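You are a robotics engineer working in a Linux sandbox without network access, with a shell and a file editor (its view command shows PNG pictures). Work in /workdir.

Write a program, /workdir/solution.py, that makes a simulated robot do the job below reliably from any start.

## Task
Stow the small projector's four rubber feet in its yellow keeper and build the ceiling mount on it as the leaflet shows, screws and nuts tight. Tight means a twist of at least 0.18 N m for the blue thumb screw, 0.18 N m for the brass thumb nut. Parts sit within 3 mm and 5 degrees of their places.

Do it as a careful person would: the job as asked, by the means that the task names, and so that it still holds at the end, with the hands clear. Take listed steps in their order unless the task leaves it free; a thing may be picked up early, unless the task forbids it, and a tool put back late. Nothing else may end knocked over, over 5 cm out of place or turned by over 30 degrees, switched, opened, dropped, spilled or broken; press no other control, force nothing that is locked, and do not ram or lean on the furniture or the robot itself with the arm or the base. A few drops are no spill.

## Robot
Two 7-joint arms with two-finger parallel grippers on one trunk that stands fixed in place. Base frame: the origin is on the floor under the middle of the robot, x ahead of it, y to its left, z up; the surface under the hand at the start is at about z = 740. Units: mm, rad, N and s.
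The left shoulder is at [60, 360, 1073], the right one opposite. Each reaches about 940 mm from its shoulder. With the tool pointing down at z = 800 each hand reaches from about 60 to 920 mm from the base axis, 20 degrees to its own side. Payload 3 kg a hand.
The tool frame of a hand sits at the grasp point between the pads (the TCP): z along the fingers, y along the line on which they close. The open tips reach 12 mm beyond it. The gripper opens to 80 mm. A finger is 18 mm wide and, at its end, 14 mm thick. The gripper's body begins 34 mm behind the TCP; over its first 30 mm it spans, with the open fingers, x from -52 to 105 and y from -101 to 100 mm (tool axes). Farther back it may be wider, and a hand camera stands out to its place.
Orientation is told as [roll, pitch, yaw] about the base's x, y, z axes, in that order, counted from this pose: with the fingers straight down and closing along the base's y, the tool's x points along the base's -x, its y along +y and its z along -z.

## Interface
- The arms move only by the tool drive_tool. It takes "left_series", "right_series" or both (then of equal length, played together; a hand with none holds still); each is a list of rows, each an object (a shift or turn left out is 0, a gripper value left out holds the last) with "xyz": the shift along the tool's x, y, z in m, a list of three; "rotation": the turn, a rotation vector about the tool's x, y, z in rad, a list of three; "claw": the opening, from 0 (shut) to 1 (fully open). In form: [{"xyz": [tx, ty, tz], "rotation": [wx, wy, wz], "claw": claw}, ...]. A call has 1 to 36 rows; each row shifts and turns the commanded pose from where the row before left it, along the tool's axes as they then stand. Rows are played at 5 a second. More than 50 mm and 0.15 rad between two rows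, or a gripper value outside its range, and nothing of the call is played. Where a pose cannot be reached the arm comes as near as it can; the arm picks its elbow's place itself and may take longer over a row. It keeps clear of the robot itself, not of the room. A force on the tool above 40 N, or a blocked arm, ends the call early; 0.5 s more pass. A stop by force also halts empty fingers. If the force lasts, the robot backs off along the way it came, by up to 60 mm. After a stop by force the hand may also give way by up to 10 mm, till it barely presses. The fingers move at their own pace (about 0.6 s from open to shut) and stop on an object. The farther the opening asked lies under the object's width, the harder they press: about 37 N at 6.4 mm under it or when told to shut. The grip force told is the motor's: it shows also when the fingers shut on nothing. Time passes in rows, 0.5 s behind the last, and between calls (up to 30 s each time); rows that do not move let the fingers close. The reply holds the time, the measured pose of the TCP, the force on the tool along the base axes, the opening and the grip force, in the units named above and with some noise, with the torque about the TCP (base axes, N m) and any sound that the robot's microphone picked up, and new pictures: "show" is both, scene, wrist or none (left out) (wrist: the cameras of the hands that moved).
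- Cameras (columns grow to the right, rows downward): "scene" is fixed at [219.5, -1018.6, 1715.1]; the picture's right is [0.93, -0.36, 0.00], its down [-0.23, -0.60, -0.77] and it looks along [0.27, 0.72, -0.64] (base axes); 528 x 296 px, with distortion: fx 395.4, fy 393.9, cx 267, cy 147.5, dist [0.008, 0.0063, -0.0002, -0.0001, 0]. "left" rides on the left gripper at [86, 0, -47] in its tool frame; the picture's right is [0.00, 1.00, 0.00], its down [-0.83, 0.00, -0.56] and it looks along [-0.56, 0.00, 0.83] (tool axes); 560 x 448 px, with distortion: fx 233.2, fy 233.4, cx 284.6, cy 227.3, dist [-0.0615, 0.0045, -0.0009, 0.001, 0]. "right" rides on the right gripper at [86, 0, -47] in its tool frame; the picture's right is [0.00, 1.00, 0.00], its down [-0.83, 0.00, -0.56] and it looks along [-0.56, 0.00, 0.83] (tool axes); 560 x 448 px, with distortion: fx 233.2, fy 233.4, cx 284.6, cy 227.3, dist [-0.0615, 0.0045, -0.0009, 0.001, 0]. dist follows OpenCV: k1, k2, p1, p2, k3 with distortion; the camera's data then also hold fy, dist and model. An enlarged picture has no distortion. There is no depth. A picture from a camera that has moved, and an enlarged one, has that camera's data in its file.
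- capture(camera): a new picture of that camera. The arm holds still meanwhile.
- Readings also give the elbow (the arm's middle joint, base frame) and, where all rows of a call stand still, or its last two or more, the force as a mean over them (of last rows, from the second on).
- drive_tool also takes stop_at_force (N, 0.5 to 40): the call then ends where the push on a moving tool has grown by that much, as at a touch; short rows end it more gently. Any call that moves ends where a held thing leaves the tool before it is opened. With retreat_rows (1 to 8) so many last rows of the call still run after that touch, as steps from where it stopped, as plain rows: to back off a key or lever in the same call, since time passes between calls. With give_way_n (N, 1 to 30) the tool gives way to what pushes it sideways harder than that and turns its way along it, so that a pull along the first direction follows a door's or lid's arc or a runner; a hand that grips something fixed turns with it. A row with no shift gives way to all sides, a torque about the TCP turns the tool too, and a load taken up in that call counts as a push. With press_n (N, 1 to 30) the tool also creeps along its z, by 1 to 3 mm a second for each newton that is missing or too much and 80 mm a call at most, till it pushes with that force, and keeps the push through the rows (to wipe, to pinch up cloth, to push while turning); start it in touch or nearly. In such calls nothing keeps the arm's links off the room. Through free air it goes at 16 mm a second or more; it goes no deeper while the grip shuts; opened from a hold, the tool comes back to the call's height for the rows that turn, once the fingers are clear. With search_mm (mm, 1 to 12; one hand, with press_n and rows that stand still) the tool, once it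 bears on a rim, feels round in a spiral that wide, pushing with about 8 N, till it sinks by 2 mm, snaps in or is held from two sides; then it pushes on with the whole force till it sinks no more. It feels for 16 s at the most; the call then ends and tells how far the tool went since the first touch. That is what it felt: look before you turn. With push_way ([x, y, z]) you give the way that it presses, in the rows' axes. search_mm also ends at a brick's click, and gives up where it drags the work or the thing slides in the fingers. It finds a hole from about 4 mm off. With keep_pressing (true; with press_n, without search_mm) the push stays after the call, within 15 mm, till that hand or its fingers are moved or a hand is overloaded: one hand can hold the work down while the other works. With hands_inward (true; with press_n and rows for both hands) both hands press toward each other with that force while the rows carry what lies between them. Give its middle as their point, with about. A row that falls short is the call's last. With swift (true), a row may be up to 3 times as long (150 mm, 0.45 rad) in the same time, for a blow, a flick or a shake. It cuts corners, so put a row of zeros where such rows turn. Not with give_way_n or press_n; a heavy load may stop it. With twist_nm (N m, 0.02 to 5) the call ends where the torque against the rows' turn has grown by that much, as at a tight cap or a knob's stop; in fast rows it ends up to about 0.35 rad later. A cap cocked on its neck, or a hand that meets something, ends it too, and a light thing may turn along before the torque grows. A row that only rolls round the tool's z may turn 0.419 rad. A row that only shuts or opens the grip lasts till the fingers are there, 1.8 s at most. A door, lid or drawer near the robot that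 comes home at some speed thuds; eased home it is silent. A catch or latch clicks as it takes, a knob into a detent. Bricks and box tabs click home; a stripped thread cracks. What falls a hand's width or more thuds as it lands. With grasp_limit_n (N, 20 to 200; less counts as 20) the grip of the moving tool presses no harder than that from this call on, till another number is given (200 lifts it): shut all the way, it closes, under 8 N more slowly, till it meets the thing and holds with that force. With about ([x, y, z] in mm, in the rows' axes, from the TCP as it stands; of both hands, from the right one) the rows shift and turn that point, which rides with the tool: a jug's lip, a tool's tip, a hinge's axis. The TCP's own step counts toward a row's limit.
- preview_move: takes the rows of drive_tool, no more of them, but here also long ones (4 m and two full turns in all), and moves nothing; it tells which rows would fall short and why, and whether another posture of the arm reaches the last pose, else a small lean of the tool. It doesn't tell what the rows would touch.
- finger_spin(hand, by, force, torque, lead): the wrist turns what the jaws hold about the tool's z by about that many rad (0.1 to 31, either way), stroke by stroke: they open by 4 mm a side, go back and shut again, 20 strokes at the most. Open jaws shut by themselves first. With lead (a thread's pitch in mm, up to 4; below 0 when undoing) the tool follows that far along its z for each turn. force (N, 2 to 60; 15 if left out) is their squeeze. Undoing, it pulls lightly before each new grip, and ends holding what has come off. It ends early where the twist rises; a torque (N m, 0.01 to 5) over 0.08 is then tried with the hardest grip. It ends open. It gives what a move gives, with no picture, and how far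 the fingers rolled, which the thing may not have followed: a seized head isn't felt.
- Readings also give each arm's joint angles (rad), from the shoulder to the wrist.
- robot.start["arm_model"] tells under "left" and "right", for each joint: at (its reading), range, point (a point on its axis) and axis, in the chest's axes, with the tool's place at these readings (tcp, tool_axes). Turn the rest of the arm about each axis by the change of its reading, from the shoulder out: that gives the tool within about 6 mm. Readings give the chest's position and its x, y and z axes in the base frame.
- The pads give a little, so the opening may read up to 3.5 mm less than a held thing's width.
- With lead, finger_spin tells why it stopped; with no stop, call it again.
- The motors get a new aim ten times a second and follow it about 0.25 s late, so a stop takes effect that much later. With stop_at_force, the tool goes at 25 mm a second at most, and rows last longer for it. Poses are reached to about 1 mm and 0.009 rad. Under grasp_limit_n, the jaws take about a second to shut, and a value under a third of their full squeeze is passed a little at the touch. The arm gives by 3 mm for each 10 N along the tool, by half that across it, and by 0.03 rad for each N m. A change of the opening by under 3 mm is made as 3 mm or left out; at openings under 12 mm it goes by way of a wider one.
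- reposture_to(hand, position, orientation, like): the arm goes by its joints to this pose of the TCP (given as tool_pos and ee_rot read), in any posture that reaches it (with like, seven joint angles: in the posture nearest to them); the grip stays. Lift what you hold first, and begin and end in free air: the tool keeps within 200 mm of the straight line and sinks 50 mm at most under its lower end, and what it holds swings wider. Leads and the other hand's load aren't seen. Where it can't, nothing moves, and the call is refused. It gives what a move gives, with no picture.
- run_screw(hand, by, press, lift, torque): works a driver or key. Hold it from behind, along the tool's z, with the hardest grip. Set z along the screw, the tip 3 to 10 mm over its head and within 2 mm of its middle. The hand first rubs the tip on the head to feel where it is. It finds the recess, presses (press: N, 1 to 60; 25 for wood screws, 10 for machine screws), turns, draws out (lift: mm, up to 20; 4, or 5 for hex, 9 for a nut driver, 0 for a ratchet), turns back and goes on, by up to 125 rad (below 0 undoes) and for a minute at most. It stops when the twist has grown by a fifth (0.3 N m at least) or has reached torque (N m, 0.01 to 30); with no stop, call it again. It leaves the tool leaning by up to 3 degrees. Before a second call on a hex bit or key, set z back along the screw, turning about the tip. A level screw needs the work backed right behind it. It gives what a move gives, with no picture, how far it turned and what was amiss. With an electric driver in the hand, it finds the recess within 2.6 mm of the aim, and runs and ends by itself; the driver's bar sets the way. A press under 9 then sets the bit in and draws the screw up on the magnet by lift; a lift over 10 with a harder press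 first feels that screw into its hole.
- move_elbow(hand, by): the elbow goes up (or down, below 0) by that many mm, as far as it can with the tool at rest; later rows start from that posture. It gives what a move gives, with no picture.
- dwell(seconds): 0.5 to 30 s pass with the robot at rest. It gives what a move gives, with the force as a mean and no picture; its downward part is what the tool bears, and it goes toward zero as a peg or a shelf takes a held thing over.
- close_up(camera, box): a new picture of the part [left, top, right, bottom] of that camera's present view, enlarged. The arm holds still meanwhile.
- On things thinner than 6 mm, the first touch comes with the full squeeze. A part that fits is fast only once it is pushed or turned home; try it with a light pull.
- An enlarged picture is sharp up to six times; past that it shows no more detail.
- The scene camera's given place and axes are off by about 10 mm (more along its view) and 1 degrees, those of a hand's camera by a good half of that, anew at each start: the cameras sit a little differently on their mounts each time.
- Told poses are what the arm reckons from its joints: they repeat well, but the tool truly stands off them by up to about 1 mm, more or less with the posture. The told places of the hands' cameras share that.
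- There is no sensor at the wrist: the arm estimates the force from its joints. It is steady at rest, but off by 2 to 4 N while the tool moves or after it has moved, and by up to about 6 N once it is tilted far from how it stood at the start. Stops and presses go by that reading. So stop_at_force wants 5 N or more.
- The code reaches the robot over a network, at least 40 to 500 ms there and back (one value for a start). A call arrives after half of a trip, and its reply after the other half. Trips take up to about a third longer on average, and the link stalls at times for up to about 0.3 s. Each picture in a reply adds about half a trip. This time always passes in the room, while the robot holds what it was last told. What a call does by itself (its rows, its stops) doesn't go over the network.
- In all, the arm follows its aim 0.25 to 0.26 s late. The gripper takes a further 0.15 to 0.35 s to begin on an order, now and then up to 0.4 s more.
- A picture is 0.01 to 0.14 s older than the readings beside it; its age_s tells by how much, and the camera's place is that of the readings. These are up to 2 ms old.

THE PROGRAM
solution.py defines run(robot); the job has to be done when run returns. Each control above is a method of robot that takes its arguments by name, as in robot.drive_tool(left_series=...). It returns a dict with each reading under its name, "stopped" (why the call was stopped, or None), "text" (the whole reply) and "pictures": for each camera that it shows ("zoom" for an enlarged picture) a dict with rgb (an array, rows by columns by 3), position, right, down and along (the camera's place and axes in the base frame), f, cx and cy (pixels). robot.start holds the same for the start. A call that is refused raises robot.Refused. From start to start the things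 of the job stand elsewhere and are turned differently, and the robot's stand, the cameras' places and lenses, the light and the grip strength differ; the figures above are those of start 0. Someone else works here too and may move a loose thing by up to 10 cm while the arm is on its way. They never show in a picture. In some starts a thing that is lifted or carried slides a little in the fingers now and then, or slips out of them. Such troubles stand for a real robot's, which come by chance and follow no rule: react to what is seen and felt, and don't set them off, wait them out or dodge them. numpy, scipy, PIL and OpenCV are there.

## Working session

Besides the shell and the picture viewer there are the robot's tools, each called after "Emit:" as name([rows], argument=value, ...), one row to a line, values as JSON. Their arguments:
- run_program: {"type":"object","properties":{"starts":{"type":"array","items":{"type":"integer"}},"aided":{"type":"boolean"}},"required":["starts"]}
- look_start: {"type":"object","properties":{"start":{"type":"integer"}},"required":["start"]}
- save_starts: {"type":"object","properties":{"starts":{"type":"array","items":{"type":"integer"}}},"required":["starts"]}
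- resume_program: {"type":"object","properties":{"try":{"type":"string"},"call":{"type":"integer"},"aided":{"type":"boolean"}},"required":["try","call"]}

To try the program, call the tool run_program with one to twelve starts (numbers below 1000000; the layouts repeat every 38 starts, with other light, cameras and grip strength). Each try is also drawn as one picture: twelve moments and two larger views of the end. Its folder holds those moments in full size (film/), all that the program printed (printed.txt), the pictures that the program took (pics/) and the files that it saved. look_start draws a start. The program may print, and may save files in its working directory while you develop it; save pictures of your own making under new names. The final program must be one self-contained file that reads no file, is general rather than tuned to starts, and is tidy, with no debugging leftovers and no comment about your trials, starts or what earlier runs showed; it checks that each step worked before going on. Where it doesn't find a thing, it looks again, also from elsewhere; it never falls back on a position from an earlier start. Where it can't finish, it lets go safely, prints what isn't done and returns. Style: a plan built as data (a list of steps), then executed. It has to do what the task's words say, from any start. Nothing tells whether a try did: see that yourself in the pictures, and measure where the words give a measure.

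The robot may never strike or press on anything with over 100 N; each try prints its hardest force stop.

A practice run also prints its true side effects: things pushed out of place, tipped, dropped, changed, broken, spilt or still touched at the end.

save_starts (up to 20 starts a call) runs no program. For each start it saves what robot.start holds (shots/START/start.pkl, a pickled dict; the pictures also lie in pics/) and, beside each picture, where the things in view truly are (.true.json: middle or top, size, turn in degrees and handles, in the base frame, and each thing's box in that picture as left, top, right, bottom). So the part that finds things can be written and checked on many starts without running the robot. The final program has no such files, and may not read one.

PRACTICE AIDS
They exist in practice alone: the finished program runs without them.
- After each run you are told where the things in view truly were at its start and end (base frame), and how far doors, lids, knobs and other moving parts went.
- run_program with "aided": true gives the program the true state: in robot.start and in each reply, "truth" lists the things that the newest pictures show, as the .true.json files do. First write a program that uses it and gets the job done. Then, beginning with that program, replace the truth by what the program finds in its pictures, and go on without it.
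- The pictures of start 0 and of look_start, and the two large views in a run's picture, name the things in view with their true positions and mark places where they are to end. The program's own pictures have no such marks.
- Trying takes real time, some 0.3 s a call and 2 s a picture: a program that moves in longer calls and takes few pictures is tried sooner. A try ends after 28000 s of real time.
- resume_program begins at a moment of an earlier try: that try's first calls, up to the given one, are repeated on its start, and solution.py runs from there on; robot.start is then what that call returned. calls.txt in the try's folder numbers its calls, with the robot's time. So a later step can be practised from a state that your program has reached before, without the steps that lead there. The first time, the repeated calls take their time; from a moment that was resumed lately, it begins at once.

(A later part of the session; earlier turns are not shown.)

```bash
cd /workdir; cat dev/from.txt 2>/dev/null; cat dev/build.sh; sed -n 1,200p dev/h.py | head -130
```

```text
/workdir/runs/035_start2/ck33.pkl
#!/bin/bash
cd /workdir; cat src/*.py $(for e in "$@"; do echo dev/$e.py; done) > solution.py; python -c "import ast;ast.parse(open('solution.py').read())" && wc -l solution.py
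SEATS=lambda plan:[s.seat for s in plan if s.action=='place']
import pickle,time,os,glob,traceback,sys
np.set_printoptions(precision=2,suppress=True,linewidth=170)
LOG=dict(n=0,calls=0,f=0,s=0); EVENTS=[]; WK=[]
KINDS={k.name:k for k in list(globals().values()) if isinstance(k,Kind)}
_print=print; _out=open('log.txt','w')
def print(*a,loud=False):
    _print(*a,file=_out,flush=True)
    if loud: _print(*a,flush=True)
def slim(v): return dict(jpg=cv2.imencode('.jpg',v.rgb,[1,95,cv2.IMWRITE_JPEG_SAMPLING_FACTOR,cv2.IMWRITE_JPEG_SAMPLING_FACTOR_444])[1],f=v.focal,cx=v.centre[0],cy=v.centre[1],pose=v.pose,hand=(v.hand.poses,v.hand.sizes),wood=v.wood)
_refit=Scout.refit; _fit=fit; LAST=[]
def fit(*a,**k):
    r=_fit(*a,**k); LAST.append(r); del LAST[:-50]; return r
def refit(self,thing,views,*a,**k):
    old=thing.pose; del LAST[:]; ok=_refit(self,thing,views,*a,**k); LOG['n']+=1; P=thing.kind is PROJECTOR; b=self.scene.solids(thing,*[t for t in self.scene.things if t.seat and P])
    best=max(LAST,key=evidence) if LAST else Fit(old,0,0,0); d=apply(best.pose,thing.kind.middle)-apply(old,thing.kind.middle); who=sys._getframe(1).f_code.co_name
    print('  fit#%d %s %s %s sup %s n %d d'%(LOG['n'],who,thing.kind.name,{True:'ok',False:'FAIL',None:'UNCLEAR'}[ok],'/'.join(dict.fromkeys('%.2f'%f.support for f in (LAST[0],best))),best.count),d,'rot %.1f'%np.degrees(twist_between(thing.kind,old,best.pose)))
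    os.makedirs('fits',exist_ok=True)
    pickle.dump(dict(parts=[(t.kind.name,inverse(thing.pose)@t.pose) for t in self.scene.things if t.seat and P],kind=thing.kind.name,old=old,new=best.pose,views=[slim(v) for v in views if v][:6],blockers=(b.poses,b.sizes),a=a,k=k,who=who,ok=ok),open('fits/%d.pkl'%LOG['n'],'wb'))
    return ok
Scout.refit=refit
def dump(sc): return dict(clutter=(sc.clutter.poses,sc.clutter.sizes),table=sc.table,free=sc.free,outline=sc.outline,things=[(t.kind.name,t.pose,t.seat and t.seat.name,t.fast+2*t.aligned) for t in sc.things])
_find=find; SEEN={}
def find(kind,count,views,scene,region,random):
    t=time.process_time(); r=_find(kind,count,views,scene,region,random); LOG['f']+=1; os.makedirs('finds',exist_ok=True)
    if SEEN.get('v') is not views[0]: SEEN.update(v=views[0],n=LOG['f']); pickle.dump([slim(v) for v in views],open('finds/v%d.pkl'%LOG['f'],'wb'))
    pickle.dump(dict(kind=kind.name,count=count,views=SEEN['n'],scene=dump(scene),region=region,found=[(m,t.pose) for m,t in r]),open('finds/%d.pkl'%LOG['f'],'wb'))
    print('  find#%d %s x%d %dv %.0fs'%(LOG['f'],kind.name,count,len(views),time.process_time()-t),' '.join('%.2f(%d,%d,%d %d°)'%(m,*t.middle,np.degrees(np.arccos(np.clip(t.pose[2,2],-1,1)))) for m,t in r[:count+1])); return r
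_cal=calibrate
def calibrate(*a):
    r=_cal(*a); print('  calibrated',len(a[2]),r[2],to_twist(r[0])*[1,1,1,57,57,57],r[1][:3,3],'%.2f'%np.degrees(heading(r[1]))); return r
_call=Hand.call
def call(self,control,**a):
    try: r=_call(self,control,**a); LOG['calls']+=1
    except Setback as e:
        print('   REFUSED after %d'%LOG['calls'],e,self.side,self.joints,'->',np.array(a.get('like',0))); raise
    if r.get('stopped') and 'as much as was asked' not in r['stopped'] and control!='finger_spin': print('   [%d %s STOP: %s]'%(LOG['calls'],control,r['stopped'][:200]),self.reading('ft_force'))
    T=[l for l in r['text'].split('\n') if not l.startswith(('left_','right_','chest','t:','stopped','stops so far'))]
    if control=='finger_spin': print('   spin[%d] %.1f rad z %.2f'%(LOG['calls'],r['fingers rolled'],self.pose[2,3]),self.reading('ft_force'),r['stopped'],' | '.join(l for l in T if not l.startswith(('fingers','strokes'))))
    elif 'search_mm' in a or 'ound' in ' '.join(T): print('   TEXT[%d]'%LOG['calls'],' | '.join(T)[:400])
    elif 'press_n' in a: print('   pressed z %.2f'%self.pose[2,3],self.reading('ft_force'))
    return r
Hand.call=call
def snapshot(w): return dict(readings={k:v for k,v in w.hands[0].readings.items() if k!='pictures'},mounts=[x.mount for x in w.hands],**dump(w.scene),shunned=list(w.planner.shunned),
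    loads=[h.load and h.load in w.scene.things and (w.scene.things.index(h.load),tuple(h.grip),h.hold) for h in w.hands])
_dropped=Worker.dropped
def dropped(self):
    e=sys.exc_info()[1]
    if e:
        LOG['s']+=1; pickle.dump(snapshot(self),open('sb%d.pkl'%LOG['s'],'wb')); where=[f.name for f in traceback.extract_tb(e.__traceback__) if f.name not in('execute','perform','wrapped','trying','work_on')]
        print(' SETBACK sb%d call %d: %s'%(LOG['s'],LOG['calls'],e),'@','>'.join(where)); EVENTS.append('%d:%s'%(LOG.get('k',0),str(e).replace('the ','')[:60]))
    return _dropped(self)
Worker.dropped=dropped
def wrap_method(cls,name,before=None,after=None):
    f=getattr(cls,name)
    def wrapped(self,*a,**k):
        if before: before(self,*a,**k)
        r=f(self,*a,**k)
        if after: after(self,r,*a,**k)
        return r
    setattr(cls,name,wrapped)
lean=lambda p:int(np.degrees(np.arccos(np.clip(-p[2,2],-1,1))))
def b_perform(w,m,seat=None):
    if isinstance(m,Pull): print(' PULL',m.hand.side,m.poses[0][:3,3],'->',m.poses[-1][:3,3],'%.0f deg'%np.degrees(apart(m.poses[0],m.poses[-1])[1]),'cpu %.0f'%time.process_time()); EVENTS.append('pull')
    else: print(' transfer',m.thing.kind.name,m.hand.side,m.thing.middle.round(),'->',m.site.pose[:3,3].round(),'final' if m.final else 'STOP','lean',[lean(p@m.grip.tool) for p in (m.source,m.site.pose)],'w',m.grip.width,'SPARE'*m.grip.spare,'cpu %.0f'%time.process_time())
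wrap_method(Worker,'perform',b_perform)
wrap_method(Worker,'grasp',None,lambda w,r,h,g,t:print('   gap',h.gap,'grip',h.reading('grip_force')))
wrap_method(Worker,'lower',None,lambda w,r,h,s:print('   lowered','touch' if r else 'NO TOUCH',(h.load.pose[:3,3]-s.pose[:3,3]),h.reading('ft_force')))
wrap_method(Scout,'locate_projector',None,lambda w,r:print('   projector moved by %.1f'%r))
TW=[]
SUB=[]
def a_stroke(h,r,thing,angle,shut,feed=0):
    if shut: SUB.append(r)
    elif SUB: TW.append('%s%d/%d'%('*'*(len(SUB)>1),100*np.mean(SUB),100*r)); del SUB[:]
wrap_method(Hand,'roll',None,a_stroke)
wrap_method(Scout,'offset_under',None,lambda w,r,*a:print('   arm offset %.2f'%r))
def a_back(w,h):
    if TW: print('   strokes',len(TW),*TW,h.reading('ft_force')); del TW[:]
wrap_method(Worker,'back_off',a_back)
_sits=Scene.sits
def sits(sc,t,seat):
    r=_sits(sc,t,seat); s=sc.site(seat); off=t.middle-apply(s.pose,t.kind.middle); m='   sits %s out %.2f aside %.2f angle %.1f'%(bool(r),-off@s.way,np.linalg.norm(np.cross(off,s.way)),np.degrees(twist_between(t.kind,t.pose,s.pose)))
    if m!=LOG.get('m'): print(m)
    LOG['m']=m; return r
Scene.sits=sits
def save(w,k):
    h=w.hands[0]; h.call('dwell',seconds=0.5);
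    st=dict(k=k,log=dict(LOG),model=h.readings['arm_model'],**snapshot(w)); st['log']['pics']={s:p for s,p in LOG['pics'].items() if s!='scene'}
    pickle.dump(st,open('ck%d.pkl'%k,'wb'))
    print('== checkpoint step',k,'call',LOG['calls'],'t',h.readings['t'],'cpu %.0f'%time.process_time())
def rebuild(w,st,plan):
    sc=w.scene; sc.table,sc.free,sc.outline=st['table'],st['free'],st['outline']; sc.things=[]; sc.clutter=Solids(*st.get("clutter",()))
    for n,p,s,f in st['things']:
        t=Thing(KINDS[n],p); t.seat=next((x.seat for x in plan if x.seat and x.seat.name==s),None); t.fast=bool(f&1); t.aligned=f>1; sc.things.append(t)
    for x,m in zip(w.hands,st['mounts']): x.mount=m
def restore(robot,plan):
    if robot.start['t']<1: LOG['pics']=robot.start['pictures']; return Worker(robot,SEATS(plan))
    st=pickle.load(open(open('/workdir/dev/from.txt').read().strip(),'rb')); LOG.update(st['log']); robot.start['arm_model']=st['model']; robot.start['pictures']=LOG['pics']; w=Worker(robot,SEATS(plan))
    rebuild(w,st,plan); w.finished={s for s in plan[:st['k']] if not s.seat}; w.sunk.update({x.seat:x.seat.tight for x in w.scene.things if x.fast}); return w
LASTSTEP=99; HOOK=None; MAXTRIES=12; MAXEVENTS=16
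class Enough(Exception): pass
def run(robot):
    plan=build_plan(); w=restore(robot,plan); WK.append(w)
    def b_step(w,step):
        k=plan.index(step)
        if k!=LOG.get('k'):
            LOG['k']=k
            if k and not w.held and not os.path.exists('ck%d.pkl'%k): save(w,k)
            if k>=LASTSTEP: raise Enough()
            print('STEP',k,step.action,step.seat.name if step.seat else '')
        if HOOK: HOOK(w,k,plan)
        if w.tries[step]>MAXTRIES or len(EVENTS)>MAXEVENTS: raise Enough()
    LOG.pop('k',None)
    for a in {s.action for s in plan}: wrap_method(Worker,a,b_step)
    try:
        try: w.execute(plan); end='DONE'
        except Setback as e: end='GAVE UP at %d: %s'%(LOG['k'],e)
        except Enough: end='ENOUGH at %s'%LOG['k']
        w.withdraw()
    except Exception as e: end='CRASH at %s %r'%(LOG.get('k'),e); print(traceback.format_exc())
    print(end,'t %.0f cpu %.0f'%(w.hands[0].readings['t'],time.process_time()),'|',' | '.join(EVENTS[:8]),'(%d events)'%len(EVENTS),loud=True)
```

Emit:
run_program(starts=[18,19,20,22])

```text
start 18: the program ran to its end; ended at 1677 s after 1365 calls; force stops 0; side effects: none; picture: runs/039_start18/film.png
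truly, at the start (base frame, mm): small projector middle [710.0, -39.0, 787.0], turned 4.0 degrees; rubber foot middle [614.0, -107.0, 838.0], turned 4.0 degrees; rubber foot middle [604.0, 37.0, 838.0], turned 4.0 degrees; rubber foot middle [814.0, -93.0, 838.0], turned 4.0 degrees; rubber foot middle [804.0, 51.0, 838.0], turned 4.0 degrees; white spacer middle [408.0, -82.0, 749.0], turned -81.0 degrees; white spacer middle [641.0, -451.0, 749.0], turned -144.0 degrees; white spacer middle [724.0, -437.0, 749.0], turned -165.0 degrees; white spacer middle [505.0, -366.0, 749.0], turned -80.0 degrees; mount arm middle [524.0, 255.0, 762.0], turned -83.0 degrees; mount arm middle [537.0, 159.0, 756.0], turned -84.0 degrees; mount disc middle [874.0, -363.0, 764.0], turned 172.0 degrees; drop post middle [871.0, 329.0, 784.0], turned -163.0 degrees; red locking pin middle [601.0, -337.0, 764.0], turned -90.0 degrees; blue thumb screw middle [516.0, -3.0, 753.0], turned -122.0 degrees; blue thumb screw middle [581.0, -392.0, 753.0], turned 152.0 degrees
truly, at the end (base frame, mm): small projector middle [675.0, -17.0, 787.0], turned 4.0 degrees; rubber foot middle [627.0, -93.0, 831.0], turned -26.0 degrees; rubber foot middle [662.0, -90.0, 831.0], turned -41.0 degrees; rubber foot middle [699.0, -88.0, 831.0], turned -11.0 degrees; rubber foot middle [735.0, -85.0, 831.0], turned 19.0 degrees; white spacer middle [770.0, 72.0, 838.0], turned -50.0 degrees; white spacer middle [780.0, -72.0, 838.0], turned -133.0 degrees; white spacer middle [579.0, -85.0, 838.0], turned -108.0 degrees; white spacer middle [570.0, 59.0, 838.0], turned -35.0 degrees; mount arm middle [753.0, -2.0, 846.0], turned 4.0 degrees; mount arm middle [596.0, -12.0, 846.0], turned -176.0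 degrees; mount disc middle [674.0, -7.0, 872.0], turned -175.0 degrees; drop post middle [674.0, -7.0, 895.0], turned -176.0 degrees; red locking pin middle [675.0, -18.0, 878.0], turned 5.0 degrees; blue thumb screw middle [570.0, 58.0, 846.0], turned 29.0 degrees; blue thumb screw middle [779.0, -72.0, 846.0], turned -141.0 degrees
DONE t 1677 cpu 109 | pull (1 events)

start 19: the program ran to its end; ended at 2191 s after 1586 calls; force stops 0; side effects: none; picture: runs/039_start19/film.png
truly, at the start (base frame, mm): small projector middle [658.0, -10.0, 787.0], turned -89.0 degrees; rubber foot middle [596.0, 89.0, 838.0], turned -89.0 degrees; rubber foot middle [740.0, 91.0, 838.0], turned -89.0 degrees; rubber foot middle [598.0, -111.0, 838.0], turned -89.0 degrees; rubber foot middle [742.0, -109.0, 838.0], turned -89.0 degrees; white spacer middle [820.0, -133.0, 749.0], turned 37.0 degrees; white spacer middle [514.0, -117.0, 749.0], turned 84.0 degrees; white spacer middle [350.0, -183.0, 749.0], turned 0.0 degrees; white spacer middle [474.0, -268.0, 749.0], turned 137.0 degrees; mount arm middle [522.0, 356.0, 752.0], turned 123.0 degrees; mount arm middle [556.0, 179.0, 764.0], turned -93.0 degrees; mount disc middle [769.0, -249.0, 764.0], turned -87.0 degrees; drop post middle [853.0, 292.0, 760.0], turned -43.0 degrees; red locking pin middle [551.0, -337.0, 764.0], turned -90.0 degrees; blue thumb screw middle [490.0, -166.0, 753.0], turned 169.0 degrees; blue thumb screw middle [468.0, -72.0, 753.0], turned 25.0 degrees
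truly, at the end (base frame, mm): small projector middle [605.0, -5.0, 787.0], turned -84.0 degrees; rubber foot middle [529.0, 42.0, 831.0], turned -55.0 degrees; rubber foot middle [539.0, -66.0, 831.0], turned -70.0 degrees; rubber foot middle [532.0, 6.0, 831.0], turned -115.0 degrees; rubber foot middle [536.0, -30.0, 831.0], turned -114.0 degrees; white spacer middle [535.0, 89.0, 838.0], turned 59.0 degrees; white spacer middle [678.0, 103.0, 838.0], turned 120.0 degrees; white spacer middle [554.0, -110.0, 838.0], turned 35.0 degrees; white spacer middle [697.0, -97.0, 838.0], turned 117.0 degrees; mount arm middle [609.0, 74.0, 846.0], turned 96.0 degrees; mount arm middle [624.0, -82.0, 846.0], turned -85.0 degrees; mount disc middle [616.0, -3.0, 872.0], turned -85.0 degrees; drop post middle [616.0, -3.0, 895.0], turned -85.0 degrees; red locking pin middle [605.0, -4.0, 878.0], turned -84.0 degrees; blue thumb screw middle [678.0, 102.0, 846.0], turned 15.0 degrees; blue thumb screw middle [554.0, -111.0, 846.0], turned 124.0 degrees
DONE t 2190 cpu 162 | pull | pull | 12:spacer is not seen where it should be | 17:right arm finds no clear path | 18:right arm finds no clear path | 19:right arm finds no clear path (6 events)

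start 20: the program ran to its end; ended at 2063 s after 1511 calls; force stops 1, the hardest at 67 N; side effects: none; picture: runs/039_start20/film.png
truly, at the start (base frame, mm): small projector middle [776.0, -40.0, 787.0], turned 180.0 degrees; rubber foot middle [876.0, 21.0, 838.0], turned 180.0 degrees; rubber foot middle [876.0, -123.0, 838.0], turned 180.0 degrees; rubber foot middle [676.0, 21.0, 838.0], turned 180.0 degrees; rubber foot middle [676.0, -123.0, 838.0], turned 180.0 degrees; white spacer middle [557.0, -111.0, 749.0], turned -32.0 degrees; white spacer middle [611.0, -155.0, 749.0], turned -48.0 degrees; white spacer middle [707.0, -487.0, 749.0], turned -33.0 degrees; white spacer middle [554.0, -275.0, 749.0], turned -152.0 degrees; mount arm middle [643.0, 259.0, 754.0], turned -71.0 degrees; mount arm middle [637.0, 144.0, 764.0], turned -82.0 degrees; mount disc middle [860.0, -325.0, 764.0], turned -85.0 degrees; drop post middle [847.0, 280.0, 784.0], turned 45.0 degrees; red locking pin middle [644.0, -356.0, 764.0], turned -88.0 degrees; blue thumb screw middle [555.0, -397.0, 753.0], turned -139.0 degrees; blue thumb screw middle [572.0, -460.0, 753.0], turned 171.0 degrees
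truly, at the end (base frame, mm): small projector middle [664.0, -35.0, 787.0], turned -170.0 degrees; rubber foot middle [599.0, 27.0, 831.0], turned 145.0 degrees; rubber foot middle [634.0, 33.0, 831.0], turned 174.0 degrees; rubber foot middle [669.0, 39.0, 831.0], turned -109.0 degrees; rubber foot middle [705.0, 44.0, 831.0], turned 178.0 degrees; white spacer middle [751.0, 43.0, 838.0], turned 105.0 degrees; white spacer middle [777.0, -100.0, 838.0], turned -80.0 degrees; white spacer middle [579.0, -134.0, 838.0], turned -18.0 degrees; white spacer middle [554.0, 8.0, 838.0], turned 45.0 degrees; mount arm middle [743.0, -33.0, 846.0], turned 10.0 degrees; mount arm middle [588.0, -59.0, 846.0], turned -170.0 degrees; mount disc middle [666.0, -45.0, 872.0], turned 10.0 degrees; drop post middle [666.0, -45.0, 895.0], turned 9.0 degrees; red locking pin middle [664.0, -34.0, 878.0], turned -170.0 degrees; blue thumb screw middle [752.0, 42.0, 846.0], turned -172.0 degrees; blue thumb screw middle [579.0, -133.0, 846.0], turned -104.0 degrees
DONE t 2063 cpu 124 | pull | pull | 20:projector is not seen where it should be | 20:projector is not seen where it should be (4 events)

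start 22: the program ran to its end; ended at 2381 s after 1925 calls; force stops 1, the hardest at 40 N; side effects: cm disc is still touched; picture: runs/039_start22/film.png
truly, at the start (base frame, mm): small projector middle [639.0, 30.0, 787.0], turned -90.0 degrees; rubber foot middle [578.0, 130.0, 838.0], turned -90.0 degrees; rubber foot middle [722.0, 130.0, 838.0], turned -90.0 degrees; rubber foot middle [578.0, -70.0, 838.0], turned -90.0 degrees; rubber foot middle [722.0, -70.0, 838.0], turned -90.0 degrees; white spacer middle [612.0, -184.0, 757.0], turned 118.0 degrees; white spacer middle [475.0, 13.0, 749.0], turned 126.0 degrees; white spacer middle [370.0, -220.0, 749.0], turned 35.0 degrees; white spacer middle [552.0, -312.0, 757.0], turned 174.0 degrees; mount arm middle [817.0, 80.0, 752.0], turned -2.0 degrees; mount arm middle [631.0, 376.0, 753.0], turned -171.0 degrees; mount disc middle [770.0, -220.0, 764.0], turned -90.0 degrees; drop post middle [856.0, 355.0, 784.0], turned 155.0 degrees; red locking pin middle [562.0, -276.0, 764.0], turned -91.0 degrees; blue thumb screw middle [561.0, -155.0, 761.0], turned -113.0 degrees; blue thumb screw middle [835.0, -108.0, 753.0], turned -72.0 degrees
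truly, at the end (base frame, mm): small projector middle [626.0, 42.0, 787.0], turned -88.0 degrees; rubber foot middle [553.0, 57.0, 831.0], turned -58.0 degrees; rubber foot middle [552.0, 93.0, 831.0], turned -58.0 degrees; rubber foot middle [556.0, 21.0, 831.0], turned -117.0 degrees; rubber foot middle [557.0, -15.0, 831.0], turned -95.0 degrees; white spacer middle [713.0, -54.0, 838.0], turned 137.0 degrees; white spacer middle [704.0, 146.0, 838.0], turned 90.0 degrees; white spacer middle [560.0, 139.0, 838.0], turned 57.0 degrees; white spacer middle [569.0, -60.0, 838.0], turned -148.0 degrees; mount arm middle [633.0, 121.0, 846.0], turned 93.0 degrees; mount arm middle [640.0, -35.0, 846.0], turned -88.0 degrees; mount disc middle [384.0, -470.0, 1080.0], turned 180.0 degrees; drop post middle [856.0, 355.0, 784.0], turned 155.0 degrees; red locking pin middle [562.0, -276.0, 764.0], turned -91.0 degrees; blue thumb screw middle [705.0, 145.0, 846.0], turned 98.0 degrees; blue thumb screw middle [561.0, 140.0, 846.0], turned 87.0 degrees
ENOUGH at 30 t 2380 cpu 310 | pull | 20:thumb screw is not seen where it should be | 29:projector is not seen where it should be | 30:thumb nut is not seen where it should be | 30:thumb nut is not seen where it should be | 30:thumb nut is not seen where it should be | 30:thumb nut is not seen where it should be | 30:thumb nut is not seen where it should be (9 events)
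```

```bash
cd /workdir; cat dev/log.sh; W=200 bash dev/log.sh 039_start22 29 50; grep -n "STOP" runs/039_start2[02]/log.txt | grep -v transfer | cut -c1-250
```

```text
#!/bin/bash
# log.sh RUN_DIR_PREFIX FROMSTEP [lines] : compact log
f=$(ls -d /workdir/runs/$1*|head -1)/log.txt
sed -n "/STEP $2 /,\$p" $f | uniq | awk '/REFUSED/{if(r++>0)next} !/REFUSED/{r=0} {print}' | sed 's/thumb //; s/mount //; s/  */ /g; s/\[ /[/g; s/ ok sup//; s/stopped: stopped in/stop/; s/; the com\]/]/' | cut -c1-${W:-200} | head -${3:-80}
STEP 29 place the disc on the studs
 sits False out -109.42 aside 296.02 angle 2.2
 transfer disc right [771. -220. 763.] -> [635. 43. 851.] final lean [0, 0] w 37.2 cpu 118
 fit#192 sight disc 0.82 n 441 d [0.13 -0.04 0.57] rot 0.1
 gap 37.1 grip 40.0
 fit#193 measure_hold disc 0.78 n 394 d [0.11 0.34 0.52] rot 0.2
 fit#194 measure_projector projector 0.24/0.72 n 373 d [3.93 0.1 -0.18] rot 0.8
 fit#195 measure_site arm 0.78 n 288 d [0.14 -0.06 0.04] rot 0.1
 fit#196 measure_site arm UNCLEAR sup 0.00 n 0 d [0. 0. 0.] rot 0.0
 fit#197 measure_hold disc 0.73 n 394 d [0.06 0.1 -0.11] rot 0.1
 lowered touch [0.42 0.55 15.52] [-1.3 1.8 -2.6]
 [1096 drive_tool STOP: stopped in row 8 (right hand): it sank and bears again, or is held from two sides; the commanded pose is now the measured one] [-1.4 0.2 -3.1]
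 TEXT[1096] right joints allow a turn about the tool's z of: [3.491, -2.967] | the right tool went since the first touch: [-2.2, 1.1, -15.1]
 fit#198 measure_projector projector FAIL sup 0.20 n 533 d [-0.17 0.06 -0.1 ] rot 0.1
 SETBACK sb2 call 1101: the projector is not seen where it should be @ place>install>measure_seated>measure_site>measure_projector
 fit#199 locate_projector projector 0.73 n 847 d [-2.91 0.93 -0.27] rot 0.9
 projector moved by 4.9
 sits True out -0.39 aside 1.86 angle 0.8
== checkpoint step 30 call 1116 t 1469.0 cpu 124
STEP 30 place nut 1 on its stud
 sits False out -111.37 aside 253.46 angle 1.0
 transfer nut right [620. -374. 748.] -> [638. -12. 851.] final lean [1, 0] w 26.4 cpu 124
 fit#200 sight nut FAIL sup 0.00/0.01 n 165 d [2.15 -1.12 0.1 ] rot 0.1
 SETBACK sb3 call 1120: the nut is not seen where it should be @ place>pick>sight
 fit#201 look_about screw tray FAIL sup 0.19 n 1094 d [0.59 -0.17 0.41] rot 0.2
 fit#202 look_about locking pin FAIL sup 0.22 n 925 d [-0.66 -0.01 -0.53] rot 1.3
 find#13 screw tray x1 4v 5s 0.18(466,-165,755 0°) 0.14(796,-203,755 0°)
 find#14 locking pin x1 4v 3s 0.27(531,-261,847 70°) 0.26(552,-236,899 90°)
 find#15 nut x1 4v 0s 
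 find#16 nut x1 60v 13s 0.28(565,2,829 87°) 0.28(555,37,828 97°)
 find#17 nut x1 4v 11s 0.31(553,38,823 89°) 0.22(555,-18,822 41°)
 find#18 nut x1 4v 9s 0.35(552,75,825 86°) 0.33(554,36,824 86°)
 find#19 nut x1 4v 0s 
 find#20 nut x1 60v 11s 0.73(559,140,857 1°) 0.43(548,91,829 24°)
 transfer nut right [397. -90. 747.] -> [638. -12. 851.] final lean [0, 0] w 26.4 cpu 178
 fit#203 sight nut FAIL sup 0.04 n 165 d [0.27 -0.43 -0.03] rot 0.1
 SETBACK sb4 call 1324: the nut is not seen where it should be @ place>pick>sight
 find#21 nut x1 4v 4s 0.36(521,24,773 38°) 0.35(278,-89,859 115°)
 find#22 nut x1 4v 10s 0.25(555,-17,822 34°) 0.23(540,3,877 96°)
 find#23 nut x1 4v 0s 
 find#24 nut x1 60v 6s 0.64(395,-90,745 1°)
 sits False out -1.14 aside 172.18 angle 1.4
 transfer nut right [396. -91. 745.] -> [638. -12. 851.] final lean [1, 0] w 26.4 cpu 199
 fit#204 sight nut FAIL sup 0.02 n 166 d [0.84 -0.76 0.01] rot 0.0
 SETBACK sb5 call 1442: the nut is not seen where it should be @ place>pick>sight
 find#25 nut x1 4v 9s 0.48(523,22,772 105°) 0.48(520,17,796 87°)
 find#26 nut x1 4v 9s 0.34(554,4,823 85°) 0.32(553,35,825 89°)
 find#27 nut x1 4v 11s 0.34(539,43,802 93°) 0.23(540,31,850 83°)
 find#28 nut x1 4v 11s 0.25(545,55,842 95°) 0.24(555,-15,822 26°)
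 find#29 nut x1 60v 4s 0.84(396,-89,746 1°)
runs/039_start20/log.txt:117:   [346 drive_tool STOP: stopped in row 15 (left hand): the force on the tool passed its limit at 67 N (the readings are from after the stop); the commanded pose is now the measured one] [ 1.1 -2.1  3.5]
runs/039_start20/log.txt:404:   [1105 drive_tool STOP: stopped in row 8 (right hand): it sank and bears again, or is held from two sides; the commanded pose is now the measured one] [-4.   0.2  0.2]
runs/039_start22/log.txt:33:   [145 drive_tool STOP: stopped in row 15 (left hand): the force on the tool passed its limit at 40 N (the readings are from after the stop); the commanded pose is now the measured one] [ 3.  -0.6  1. ]
runs/039_start22/log.txt:392:   [1096 drive_tool STOP: stopped in row 8 (right hand): it sank and bears again, or is held from two sides; the commanded pose is now the measured one] [-1.4  0.2 -3.1]
```

```bash
cd /workdir && cat src/e_hand.py src/j_scout.py
```

```text
# ------------------------------------------------------------------------------------------------- hands

class Setback(Exception):
    """A step did not go as planned and has to be thought over."""

    thing = None  # what has to be looked for anew


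class Blocked(Setback):
    """No clear way was found; nothing has moved."""


class Lost(Setback):
    """A thing is not where it was thought to be."""

    def __init__(self, thing, text='is not seen where it should be'):
        super().__init__(f'the {thing.kind.name} {text}')
        self.thing = thing


def camera_pose(picture):
    left, _, right = np.linalg.svd(np.array([picture['right'], picture['down'], picture['along']]).T)
    return frame(picture['position'], left @ right)


class Hand:
    """One arm with its gripper and camera."""

    def __init__(self, robot, side, readings):
        self.robot, self.side, self.readings = robot, side, readings
        self.arm = Arm(readings['arm_model'][side], frame(readings['chest position'], np.array(readings['chest axes']).T))
        picture = readings['pictures'][side]
        self.mount = inverse(self.pose) @ camera_pose(picture)
        self.wide = View(picture, np.eye(4))
        self.bulge = picture['dist'][0]
        found = hues(picture['rgb']).reshape(-1, 3)
        self.wood = np.median(found[(found[:, 0] - found[:, 1] > 0.45) & (found[:, 2] > 3.9)], 0)
        self.aim = self.pose  # where the next rows are taken to start
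        self.load = self.grip = self.hold = None  # the thing in the jaws, how it was taken and its pose in the tool
        outward = 1 if side == 'left' else -1
        self.home = self.arm.posture(frame([380, 470 * outward, 1100], DOWN))

    def reading(self, name):
        return np.array(self.readings[f'{self.side}_{name}'], float)

    @property
    def pose(self):
        return frame(self.reading('tool_pos'), Rotation.from_euler('xyz', self.reading('ee_rot')).as_matrix() @ DOWN)

    @property
    def joints(self):
        return self.reading('joint angles')

    @property
    def gap(self):
        return float(self.reading('finger_gap'))

    @property
    def empty(self):
        return self.gap < 1.2

    @property
    def fits(self):
        """Whether the shut jaws are as wide as the grip should make them."""
        return abs(self.gap - self.grip.width + 1) < 3.5

    @property
    def askew(self):
        return bool(self.load) and not self.fits

    def call(self, control, **arguments):
        try:
            reply = getattr(self.robot, control)(**arguments)
        except self.robot.Refused as refusal:
            raise Blocked(f'{control} was refused: {refusal}') from None
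        self.readings.update(reply)
        if control == 'reposture_to' or reply.get('stopped') or 'press_n' in arguments:
            self.aim = self.pose
        if self.load:
            self.load.pose = self.pose @ self.hold
        return reply

    def play(self, rows, **options):
        """Play rows; tells why they were stopped, if they were."""
        for k in range(0, len(rows), 36):
            stopped = self.call('drive_tool', **{f'{self.side}_series': rows[k:k + 36]}, **options)['stopped']
            if stopped:
                return stopped

    def steer(self, poses, step=40.0, rest=0, **options):
        """Lead the aim through the poses in straight lines, step mm to the row, then stand still for some rows."""
        rows, here = [], self.aim
        for pose in poses:
            first = here
            distance, angle = apart(first, pose)
            count = max(1, int(np.ceil(max(distance / step, angle / 0.13))))
            for k in range(1, count + 1):
                there = between(first, pose, k / count)
                twist, here = to_twist(inverse(here) @ there), there
                rows.append({'xyz': (twist[:3] / 1000).tolist(), 'rotation': twist[3:].tolist()})
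        self.aim = here
        return self.play(rows + [{'xyz': [0, 0, 0]}] * rest, **options)

    def move(self, *poses, **options):
        """Go through the poses; tells why the hand has not arrived, if it hasn't."""
        self.aim = between(self.aim, self.pose, 0.6)
        stopped = self.steer(poses, **options)
        if apart(self.aim, self.pose)[0] > 6:
            self.steer([self.pose], step=4, rest=1)
            return stopped or 'it fell short'
        return stopped

    def drag(self, poses):
        """Pull something heavy through the poses. The arm lags, so it aims beyond the last one and then eases off."""
        if not self.steer(poses, step=5, rest=2):
            self.steer([frame(poses[-1][:3, 3] - self.pose[:3, 3]) @ poses[-1]], step=4, rest=2)
        self.steer([self.pose], step=4, rest=2)

    def reposture(self, joints):
        """Go to a posture by the joints; the last bit to a nearly stretched one has to be driven in a line."""
        pose = self.arm.tool(joints)
        if joints[3] < 0.86:
            inward = unit(self.arm.shoulder - apply(self.arm.links(joints)[3], self.arm.wrist))
            found, cost = self.arm.postures(frame([15 * inward]) @ pose, joints, 2.0)
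            if not np.isfinite(cost[0]):
                raise Blocked(f'the {self.side} arm cannot stretch so far')
            self.reposture(found[0])
            stopped = self.move(pose, step=8, rest=1)
        else:
            angles = Rotation.from_matrix(pose[:3, :3] @ DOWN).as_euler('xyz')
            stopped = self.call('reposture_to', hand=self.side, position=pose[:3, 3].tolist(), orientation=angles.tolist(),
                                like=joints.tolist())['stopped']
        if stopped:
            raise Setback(f'the {self.side} arm was stopped: {stopped}')

    def jaws(self, gap, **options):
        self.play([{'claw': float(np.clip(gap / 80, 0, 1))}], **options)

    def press(self, way, force, **options):
        """Creep along a direction until the tool pushes with a force."""
        self.play([{'xyz': [0, 0, 0]}] * 8, press_n=force, push_way=(way @ self.pose[:3, :3]).tolist(), **options)

    def roll(self, thing, angle, shut, feed=0.0):
        """Shut the jaws on a thing or open them, roll about z and feed along it; gives the twist read at the end."""
        count = int(np.ceil(abs(angle) / 0.419))
        jaws = [] if shut and self.fits else [{'claw': 0 if shut else self.grip.opening / 80}]
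        rows = [{'xyz': [0, 0, feed / count / 1000], 'rotation': [0, 0, angle / count]}] * count
        if self.play(jaws + rows) or self.gap < self.grip.width - 4.5:
            raise Lost(thing, 'could not be turned')
        self.aim = self.aim @ shift(z=feed) @ turn(Z, angle)
        return -self.reading('ft_torque') @ self.pose[:3, 2]

    def zoom(self, box):
        picture = self.call('close_up', camera=self.side, box=[int(round(v)) for v in box])['pictures']['zoom']
        return View(picture, self.pose @ self.mount, hand_solids(self.gap).moved(self.pose), self.wood)

    def panorama(self):
        """Enlarged views of all that the camera sees beyond the fingers."""
        tile = self.wide.size / 3
        return [self.zoom(np.r_[corner * tile, (corner + 1) * tile]) for corner in np.indices((3, 2)).reshape(2, -1).T]

    def look(self, point, radius):
        """An enlarged view of a ball in the room, or None where the camera does not face it."""
        local, lens = apply(inverse(self.pose @ self.mount), point), self.wide
        slope = local[:2] / max(local[2], 1.0)
        middle = lens.centre + lens.focal * slope * (1 + self.bulge * min(slope @ slope, 3))
        if not lens.inside(middle, 0):
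            return None
        half = lens.size / 2 * np.clip(2 * radius * lens.focal / local[2] / lens.size[1], 1 / 6, 1)
        middle = np.clip(middle, half, lens.size - half)
        return self.zoom(np.r_[middle - half, middle + half])


# ------------------------------------------------------------------------------------------------- scout

TABLE = 740.0
TALL, LOW = 272.0, 110.0  # the heights of the leaflet and of all else on the table
STATIONS = [(470, 280, 0), (745, 200, 0), (745, 130, 180), (640, 330, -90), (610, 110, 70)]  # x, y outward, degrees

# How far a thing may be from where it is thought to be: along and about x, y and z.
LYING = (3, 3, 0.7, 0.03, 0.03, 0.05)
LEVEL = (1.5, 1.5, 0.5, 0.0005, 0.0005, 0.004)
SHOVED = (5, 5, 0.5, 0.0005, 0.0005, 0.05)
GOING_IN = (0.7, 0.7, 2.0, 0.03, 0.03, 0.03)
SEATED = (0.7, 0.7, 0.2, 0.0005, 0.0005, 0.004)
TILTED = (1.5, 1.5, 1.0, 0.015, 0.015, 0.015)
HELD = (0.8, 0.3, 1.2, 0.015, 0.025, 0.015)


class Scout:
    """Moves the hands about, finds the things on the table and keeps track of them."""

    def __init__(self, robot):
        readings = dict(robot.start)
        self.hands = [Hand(robot, side, readings) for side in ('left', 'right')]
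        self.scene = Scene(TABLE)
        self.planner = Planner(self.scene, self.hands)
        self.random = np.random.default_rng(0)

    # getting about

    def travel(self, hand, joints):
        """Park the other hand and go to a posture."""
        for other in self.hands:
            if other is not hand and np.abs(other.joints - other.home).max() > 0.5:
                self.follow_path(other, other.home)
        self.follow_path(hand, joints)

    def follow_path(self, hand, joints, tries=4):
        for way in self.planner.paths(hand, joints):
            start = hand.joints
            try:
                for posture in way:
                    hand.reposture(posture)
                return
            except Blocked:
                if np.abs(hand.joints - start).max() > 0.02:
                    if tries:
                        return self.follow_path(hand, joints, tries - 1)
                    break
        raise Blocked(f'the {hand.side} arm finds no clear path')

    def visit(self, hand, postures):
        """Yields at each of the postures that there is a clear path to."""
        for joints in postures:
            try:
                self.travel(hand, joints)
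            except Blocked:
                continue
            yield

    def tour(self, stray):
        """Views of the whole table, hand by hand, from stations that stray by some mm and degrees from the usual."""
        views = {}
        for hand, outward in zip(self.hands, (1, -1)):
            stations = (STATIONS + stray * self.random.uniform(-1, 1, (len(STATIONS), 3))) * [1, outward, outward]
            tools = frame(np.c_[stations[:, :2], np.full(len(stations), TABLE + 310)], rotation(Z, rad(stations[:, 2])) @ DOWN)
            postures, costs = hand.arm.postures(tools)
            postures = sorted(postures[np.isfinite(costs)], key=lambda joints: joints[6])
            views[hand] = [view for _ in self.visit(hand, postures) for view in hand.panorama()]
        return views

    def circle_round(self, point, radius, distances, count, hand=None):
        """Views of a ball from sides that are as unlike as can be, by the nearest empty hand if none is given."""
        hand = hand or min(self.hands, key=lambda each: np.linalg.norm(point - each.arm.shoulder) + 400 * bool(each.load))
        postures = self.planner.viewpoints(hand, point, distances, count, self.scene.layer(LOW))
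        views = []
        for _ in self.visit(hand, postures):
            hand.call('dwell', seconds=0.5)
            views.append(hand.look(point, radius))
        return [view for view in views if view]

    # finding

    def survey(self, stray):
        """Find the projector, calibrate both cameras on its keeper, then find all else."""
        scene = self.scene
        scene.things, scene.unknown = [], scene.layer(TALL)
        tour = self.tour(stray)
        views = sum(tour.values(), [])
        self.calibrate_on(find_projector(views, scene, self.random), tour)
        boxes = map_table(views, scene)
        scene.things += [Thing(FOOT, scene.projector.pose @ shift(x, y, SOCKET_FLOOR)) for x, y in SOCKETS]
        hints = {kind: self.collect(kind, views, REGION) for kind in STOCK}
        if not scene.missing(LEAFLET):
            scene.unknown = Solids()
        for kind in STOCK:
            self.search(kind, hints[kind], tours=1 if kind.grips else 0)
        known = np.vstack([apply(thing.pose, thing.kind.balls[:, :3]) for thing in scene.things]) * [1, 1, 0] + scene.table * Z
        scene.unknown, scene.clutter = Solids(), sum((box for box in boxes if box.distance(known).min() > 20), Solids())

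    def calibrate_on(self, pose, tour):
        """Correct the cameras' mounts and the tour's views, given the projector's rough pose."""
        scene = self.scene
        behind = min(PROJECTOR.shape.solids.moved(pose).bounds()[1][:, 0].max(), 800)
        scene.unknown = scene.layer(LOW) + scene.layer(TALL, behind)
        poses = []
        for hand in self.hands[::-1]:
            views = self.circle_round(apply(pose, KEEPER.middle), 85, (190, 320), 7, hand)
            correction, found, agreed = calibrate(KEEPER.shape, pose, views) if len(views) > 3 else (None, None, 0)
            if agreed < 4:
                raise Setback(f'the {hand.side} camera could not be calibrated')
            hand.mount = hand.mount @ correction
            for view in tour[hand]:
                view.pose = view.pose @ correction
            poses.append(found)
        if apart(*poses)[0] > 5:
            raise Setback('the hands do not agree on where the projector is')
        pose = between(*poses, 0.5)
        scene.table = pose[2, 3]
        scene.things = [Thing(PROJECTOR, scene.level(pose))]

    def collect(self, kind, views, region):
        """Add the missing things of a kind that the views show; gives the places where one may be but isn't sure."""
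        scene, hints = self.scene, []
        if scene.missing(kind) and views:
            for merit, thing in find(kind, scene.missing(kind), views, scene, region, self.random):
                if merit > kind.proof and scene.missing(kind):
                    scene.things.append(thing)
                else:
                    hints.append(thing.middle)
        return hints

    def look_about(self, kind, point, radius):
        """Take stock of what lies round a point; gives the places where a missing thing of a kind may be."""
        scene, radius = self.scene, radius + kind.radius
        views = self.circle_round(point, radius, (np.clip(2.2 * radius, 220, 340),), 4)
        near = [thing for thing in scene.things if thing.solids.distance(point[None])[0] < radius and not thing.seat
                and thing.kind not in (PROJECTOR, LEAFLET) and all(thing is not hand.load for hand in self.hands)]
        gone = [thing for thing in near if self.refit(thing, views, 5.0, LYING if thing.kind.grips else SHOVED) is False]
        scene.things = [thing for thing in scene.things if thing not in gone]
        for other in {thing.kind: None for thing in gone if thing.kind is not kind}:
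            self.collect(other, views, point[:2] + [[-radius - other.radius], [radius + other.radius]])
        return self.collect(kind, views, point[:2] + [[-radius], [radius]])

    def search(self, kind, hints=(), tours=2):
        """Look closely at the hinted places, then all over the table, until nothing of a kind is missing."""
        for left in range(tours, -1, -1):
            for point in hints[:3]:
                if self.scene.missing(kind):
                    self.look_about(kind, point, 40)
            if not self.scene.missing(kind) or not left:
                return
            hints = self.collect(kind, sum(self.tour(40).values(), []), REGION)

    def refind(self, thing):
        """Look for a thing that is no longer where it was thought to be; the projector may have taken it along."""
        scene = self.scene
        if thing is scene.projector or thing in scene.riders():
            if self.locate_projector() > 3 or thing is scene.projector:
                return
        if thing in scene.things:
            scene.things.remove(thing)
        floor = scene.table + (DECK if thing.gap_to(scene.projector) < 70 and thing.middle[2] > scene.table + DECK else 15)
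        self.search(thing.kind, self.look_about(thing.kind, np.r_[thing.middle[:2], floor], 115))

    def locate_projector(self):
        """Find the projector anew, keeping off all places where it may be; tells how far it has gone."""
        scene, projector = self.scene, self.scene.projector
        before = projector.pose
        top = max(thing.solids.bounds()[1][:, 2].max() for thing in [projector] + scene.riders())
        scene.unknown = cylinder(270, 0, top - scene.table, before)
        try:
            for again in (False, True, True):
                views = sum(self.tour(40).values(), []) if again else self.circle_round(projector.middle + 35 * Z, 210, (340,), 4)
                poses = []
                with suppress(Setback):
                    poses = find_projector(views, scene, self.random) @ frame(np.outer([0, -25, 25], X))
                if self.refit(projector, views, 14.0, SHOVED, poses):
                    return np.linalg.norm(apply(projector.pose, OUTPOSTS) - apply(before, OUTPOSTS), axis=1).max()
        finally:
            scene.unknown = Solids()
        raise Lost(projector, 'is not to be found')

    # measuring

    def refit(self, thing, views, search, spread, others=(), axes=np.eye(3)):
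        """Measure a thing anew, near its pose or some other ones: True if it is there, False if not, None if unclear."""
        scene, views = self.scene, [view for view in views if view]
        shape, blockers = thing.kind.shape, scene.solids(thing)
        if thing is scene.projector:
            scene.place(thing, scene.level(thing.pose))
            shape, blockers = scene.assembly(), scene.solids(thing, *(part for part in scene.things if part.seat))

        def sought(pose):
            for radius, reach in [(search, 5.0), (4.0, 2.5), (0.0, 1.0)] if search > 10 else [(search, 1.0)]:
                result = fit(shape, pose, views, spread, blockers, radius, reach, axes=axes)
                pose = result.pose
            return result

        found = fit(shape, thing.pose, views, spread, blockers, 0.0, 1.2, axes=axes)
        for poses, margin in (([thing.pose], 1.0), (others, 1.3)):
            if found.support < 0.75 and len(poses):
                best = max(map(sought, poses), key=evidence)
                found = best if evidence(best) > max(margin * evidence(found), evidence(found)) else found
        if found.count >= 15 and found.support >= thing.kind.proof - 0.12:
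            scene.place(thing, found.pose)
            return True
        return False if found.count >= 40 and found.support < 0.3 else None

    def sight(self, hand, thing, search):
        if not self.refit(thing, [hand.look(thing.middle, thing.kind.radius + search)], search, LYING):
            raise Lost(thing)

    def measure_projector(self, hand, points):
        """Measure the projector as it is built so far, round some points on it; gives the close views of these."""
        views = [hand.look(point, 26) for point in points]
        if not self.refit(self.scene.projector, views + [hand.look(np.mean(points, 0), 90)], 4.0, LEVEL):
            raise Lost(self.scene.projector)
        return views

    def measure_site(self, hand, seat):
        """Measure where a seat is, by the projector and by what shows of the things that bear its marks."""
        for view, (by, _) in zip(self.measure_projector(hand, self.scene.site(seat).marks), seat.marks):
            if by and self.scene.anchor(by):
                self.refit(self.scene.anchor(by), [view], 2.0, SEATED)
        return self.scene.site(seat)

    def measure_hold(self, hand):
        """Make sure that the load is still in the jaws, and measure how it lies there."""
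        thing = hand.load
        if hand.empty:
            raise Lost(thing, 'has left the jaws')
        pivot = hand.pose @ shift(z=PAD_MIDDLE)
        swung = pivot @ turn(Y, rad([-8, 8, -18, 18, -30, 30])) @ inverse(pivot) @ thing.pose
        swung = [] if thing.kind.round and head_on(inverse(hand.hold)) else swung
        if self.refit(thing, [hand.look(thing.middle, thing.kind.radius + 6)], 4.0, HELD, swung, hand.pose[:3, :3]):
            hand.hold = inverse(hand.pose) @ thing.pose

    def measure_seated(self, hand, thing, seat):
        """Look at a thing that has been put in a seat, and note whether it sits there."""
        site = self.measure_site(hand, seat)
        goal = site.pose
        thing.pose = goal @ shift(z=0 if thing.fast else seat.tight)
        views = [hand.look(thing.middle, thing.kind.radius + 8)]
        leaning = thing.pose @ SPINS[::4] @ turn(X, rad(13)) @ inverse(SPINS[::4]) if seat.tight else ()
        if not self.refit(thing, views, 5.0, GOING_IN, leaning, goal[:3, :3]):
            raise Lost(thing)
        thing.fast = thing.fast and self.scene.sits(thing, seat)
        if not self.scene.sits(thing, seat):
            thing.seat = None
            raise Lost(thing, 'does not sit in its place')
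        thing.seat = seat
        if thing.fast or not seat.tight:
            thing.pose = goal
        if not seat.tight:
            self.refit(thing, views, 2.0, SEATED, axes=goal[:3, :3])

    def offset_under(self, hand, arm, screw):
        """How far an arm's hole lies beside the socket of a screw."""
        scene = self.scene
        views = self.measure_projector(hand, [screw.pose[:3, 3]])
        socket, pose = scene.projector.pose @ screw.seat.pose, arm.pose
        hole = inverse(arm.seat.pose) @ screw.seat.pose
        found = max((fit(ARM.shape, pose, [view for view in views if view], TILTED, scene.solids(arm), search, 2.0)
                     for search in (0.0, 4.0)), key=evidence)
        return abs((inverse(socket) @ found.pose @ hole)[0, 3])
```

```bash
cd /workdir && sed -n 1088,1104p runs/039_start22/calls.txt | cut -c1-330; ls runs/039_start22/pics | awk -F_ '$1>1085 && $1<1125' | grep png | tr '\n' ' '; cat dev/show.py | head -30; cat dev/ck.py
```

```text
1088 1423.6 s reposture_to
1089 1424.9 s reposture_to
1090 1425.0 s close_up
1091 1425.1 s close_up
1092 1425.2 s close_up
1093 1425.8 s close_up
1094 1431.5 s drive_tool
1095 1433.2 s drive_tool
1096 1438.5 s drive_tool
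1097 1439.7 s drive_tool
1098 1441.3 s drive_tool
1099 1441.3 s close_up
1100 1441.5 s close_up
1101 1441.6 s close_up
1102 1445.0 s reposture_to
1103 1447.7 s reposture_to
1104 1450.4 s reposture_to
# usage: show.py RUN ids... [c=cols s=scale] : overlays (green=new, magenta=old if o=1)
exec(open('/workdir/dev/env.py').read())
KINDS={k.name:k for k in globals().values() if isinstance(k,Kind)}
def fat(d): return View(dict(rgb=cv2.imdecode(d['jpg'],1),f=d['f'],cx=d['cx'],cy=d['cy']),d['pose'],Solids(*d['hand']))
def load(run,i):
    d=pickle.load(open(glob.glob(f'/workdir/runs/{run}*/fits/{i}.pkl')[0],'rb')); d['views']=[fat(v) for v in d['views']]; d['blockers']=Solids(*d['blockers']); d['kind']=KINDS[d['kind']]; d['shape']=Shape().include(d['kind'].shape); [d['shape'].include(KINDS[n].shape,T) for n,T in d.get('parts',[])]; return d
if __name__=='__main__' and len(sys.argv)>2:
    o=dict(c=4,s=.7,o=0,g=.7,n=1); o.update({a[0]:float(a[2:]) for a in sys.argv[2:] if '=' in a}); I=[];L=[]
    for i in sys.argv[2:]:
        if '=' in i: continue
        d=load(sys.argv[1],i)
        for v in d['views'][:4]: I.append(draw(v,[(d['shape'],d['new'])]*int(o['n'])+[(d['shape'],d['old'])]*int(o['o']),d['blockers'],o['g'])); L.append(i)
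    sheet(I,'/workdir/m1.png',int(o['c']),o['s'],labels=L)
SEATS=lambda plan:[s.seat for s in plan if s.action=='place']
# offline worker from a run's checkpoint: w,plan=state('016_start0','ck6')
exec(open('/workdir/dev/show.py').read().split("if __name__")[0])
class Fake:
    class Refused(Exception): pass
    def __init__(s,n): s.start=pickle.load(open(f'/workdir/shots/{n%38}/start.pkl','rb'))
def rebuild(sc,st,plan):
    sc.table,sc.free,sc.outline=st['table'],st['free'],st['outline']; sc.things=[]; sc.clutter=Solids(*st.get("clutter",()))
    if sc.free.shape[1]==2: sc.free=np.c_[sc.free,np.full(len(sc.free),45)]
    for n,p,s,f in st['things']:
        t=Thing(KINDS[n],p); t.seat=next((x.seat for x in plan if x.seat and x.seat.name==s),None); t.fast=bool(f&1); t.aligned=f>1; sc.things.append(t)
def state(run,name):
    d=glob.glob(f'/workdir/runs/{run}*')[0]; st=pickle.load(open(f'{d}/{name}.pkl','rb')); plan=build_plan(); w=Worker(Fake(int(d.split('start')[-1])),SEATS(plan)); rebuild(w.scene,st,plan)
    w.hands[0].readings.update(st.get('readings',{}))
    for h,m in zip(w.hands,st['mounts']): h.mount=m
    for h,l in zip(w.hands,st.get('loads',[])):
        if l: h.load=w.scene.things[l[0]]; h.grip=Grip(*l[1]); h.hold=l[2]
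    w.planner.shunned=st.get('shunned',[])
    return w,plan
def finds(run,i):
    d=glob.glob(f'/workdir/runs/{run}*')[0]; f=pickle.load(open(f'{d}/finds/{i}.pkl','rb')); V=[]
    for x in pickle.load(open(f'{d}/finds/v{f["views"]}.pkl','rb')): v=fat(x); v.wood=x['wood']; V.append(v)
    sc=Scene(740); rebuild(sc,f['scene'],build_plan()); return KINDS[f['kind']],f['count'],V,sc,f['region'],f['found']
def things(w):
    for t in w.scene.things: print(' ',t.kind.name,t.middle,'tilt %d'%np.degrees(np.arccos(np.clip(t.pose[2,2],-1,1))),t.seat and t.seat.name or '')
```

```bash
cd /workdir && python dev/show.py 039_start22 194 198 c=3 s=.7 o=1
```

```text
(no output)
```

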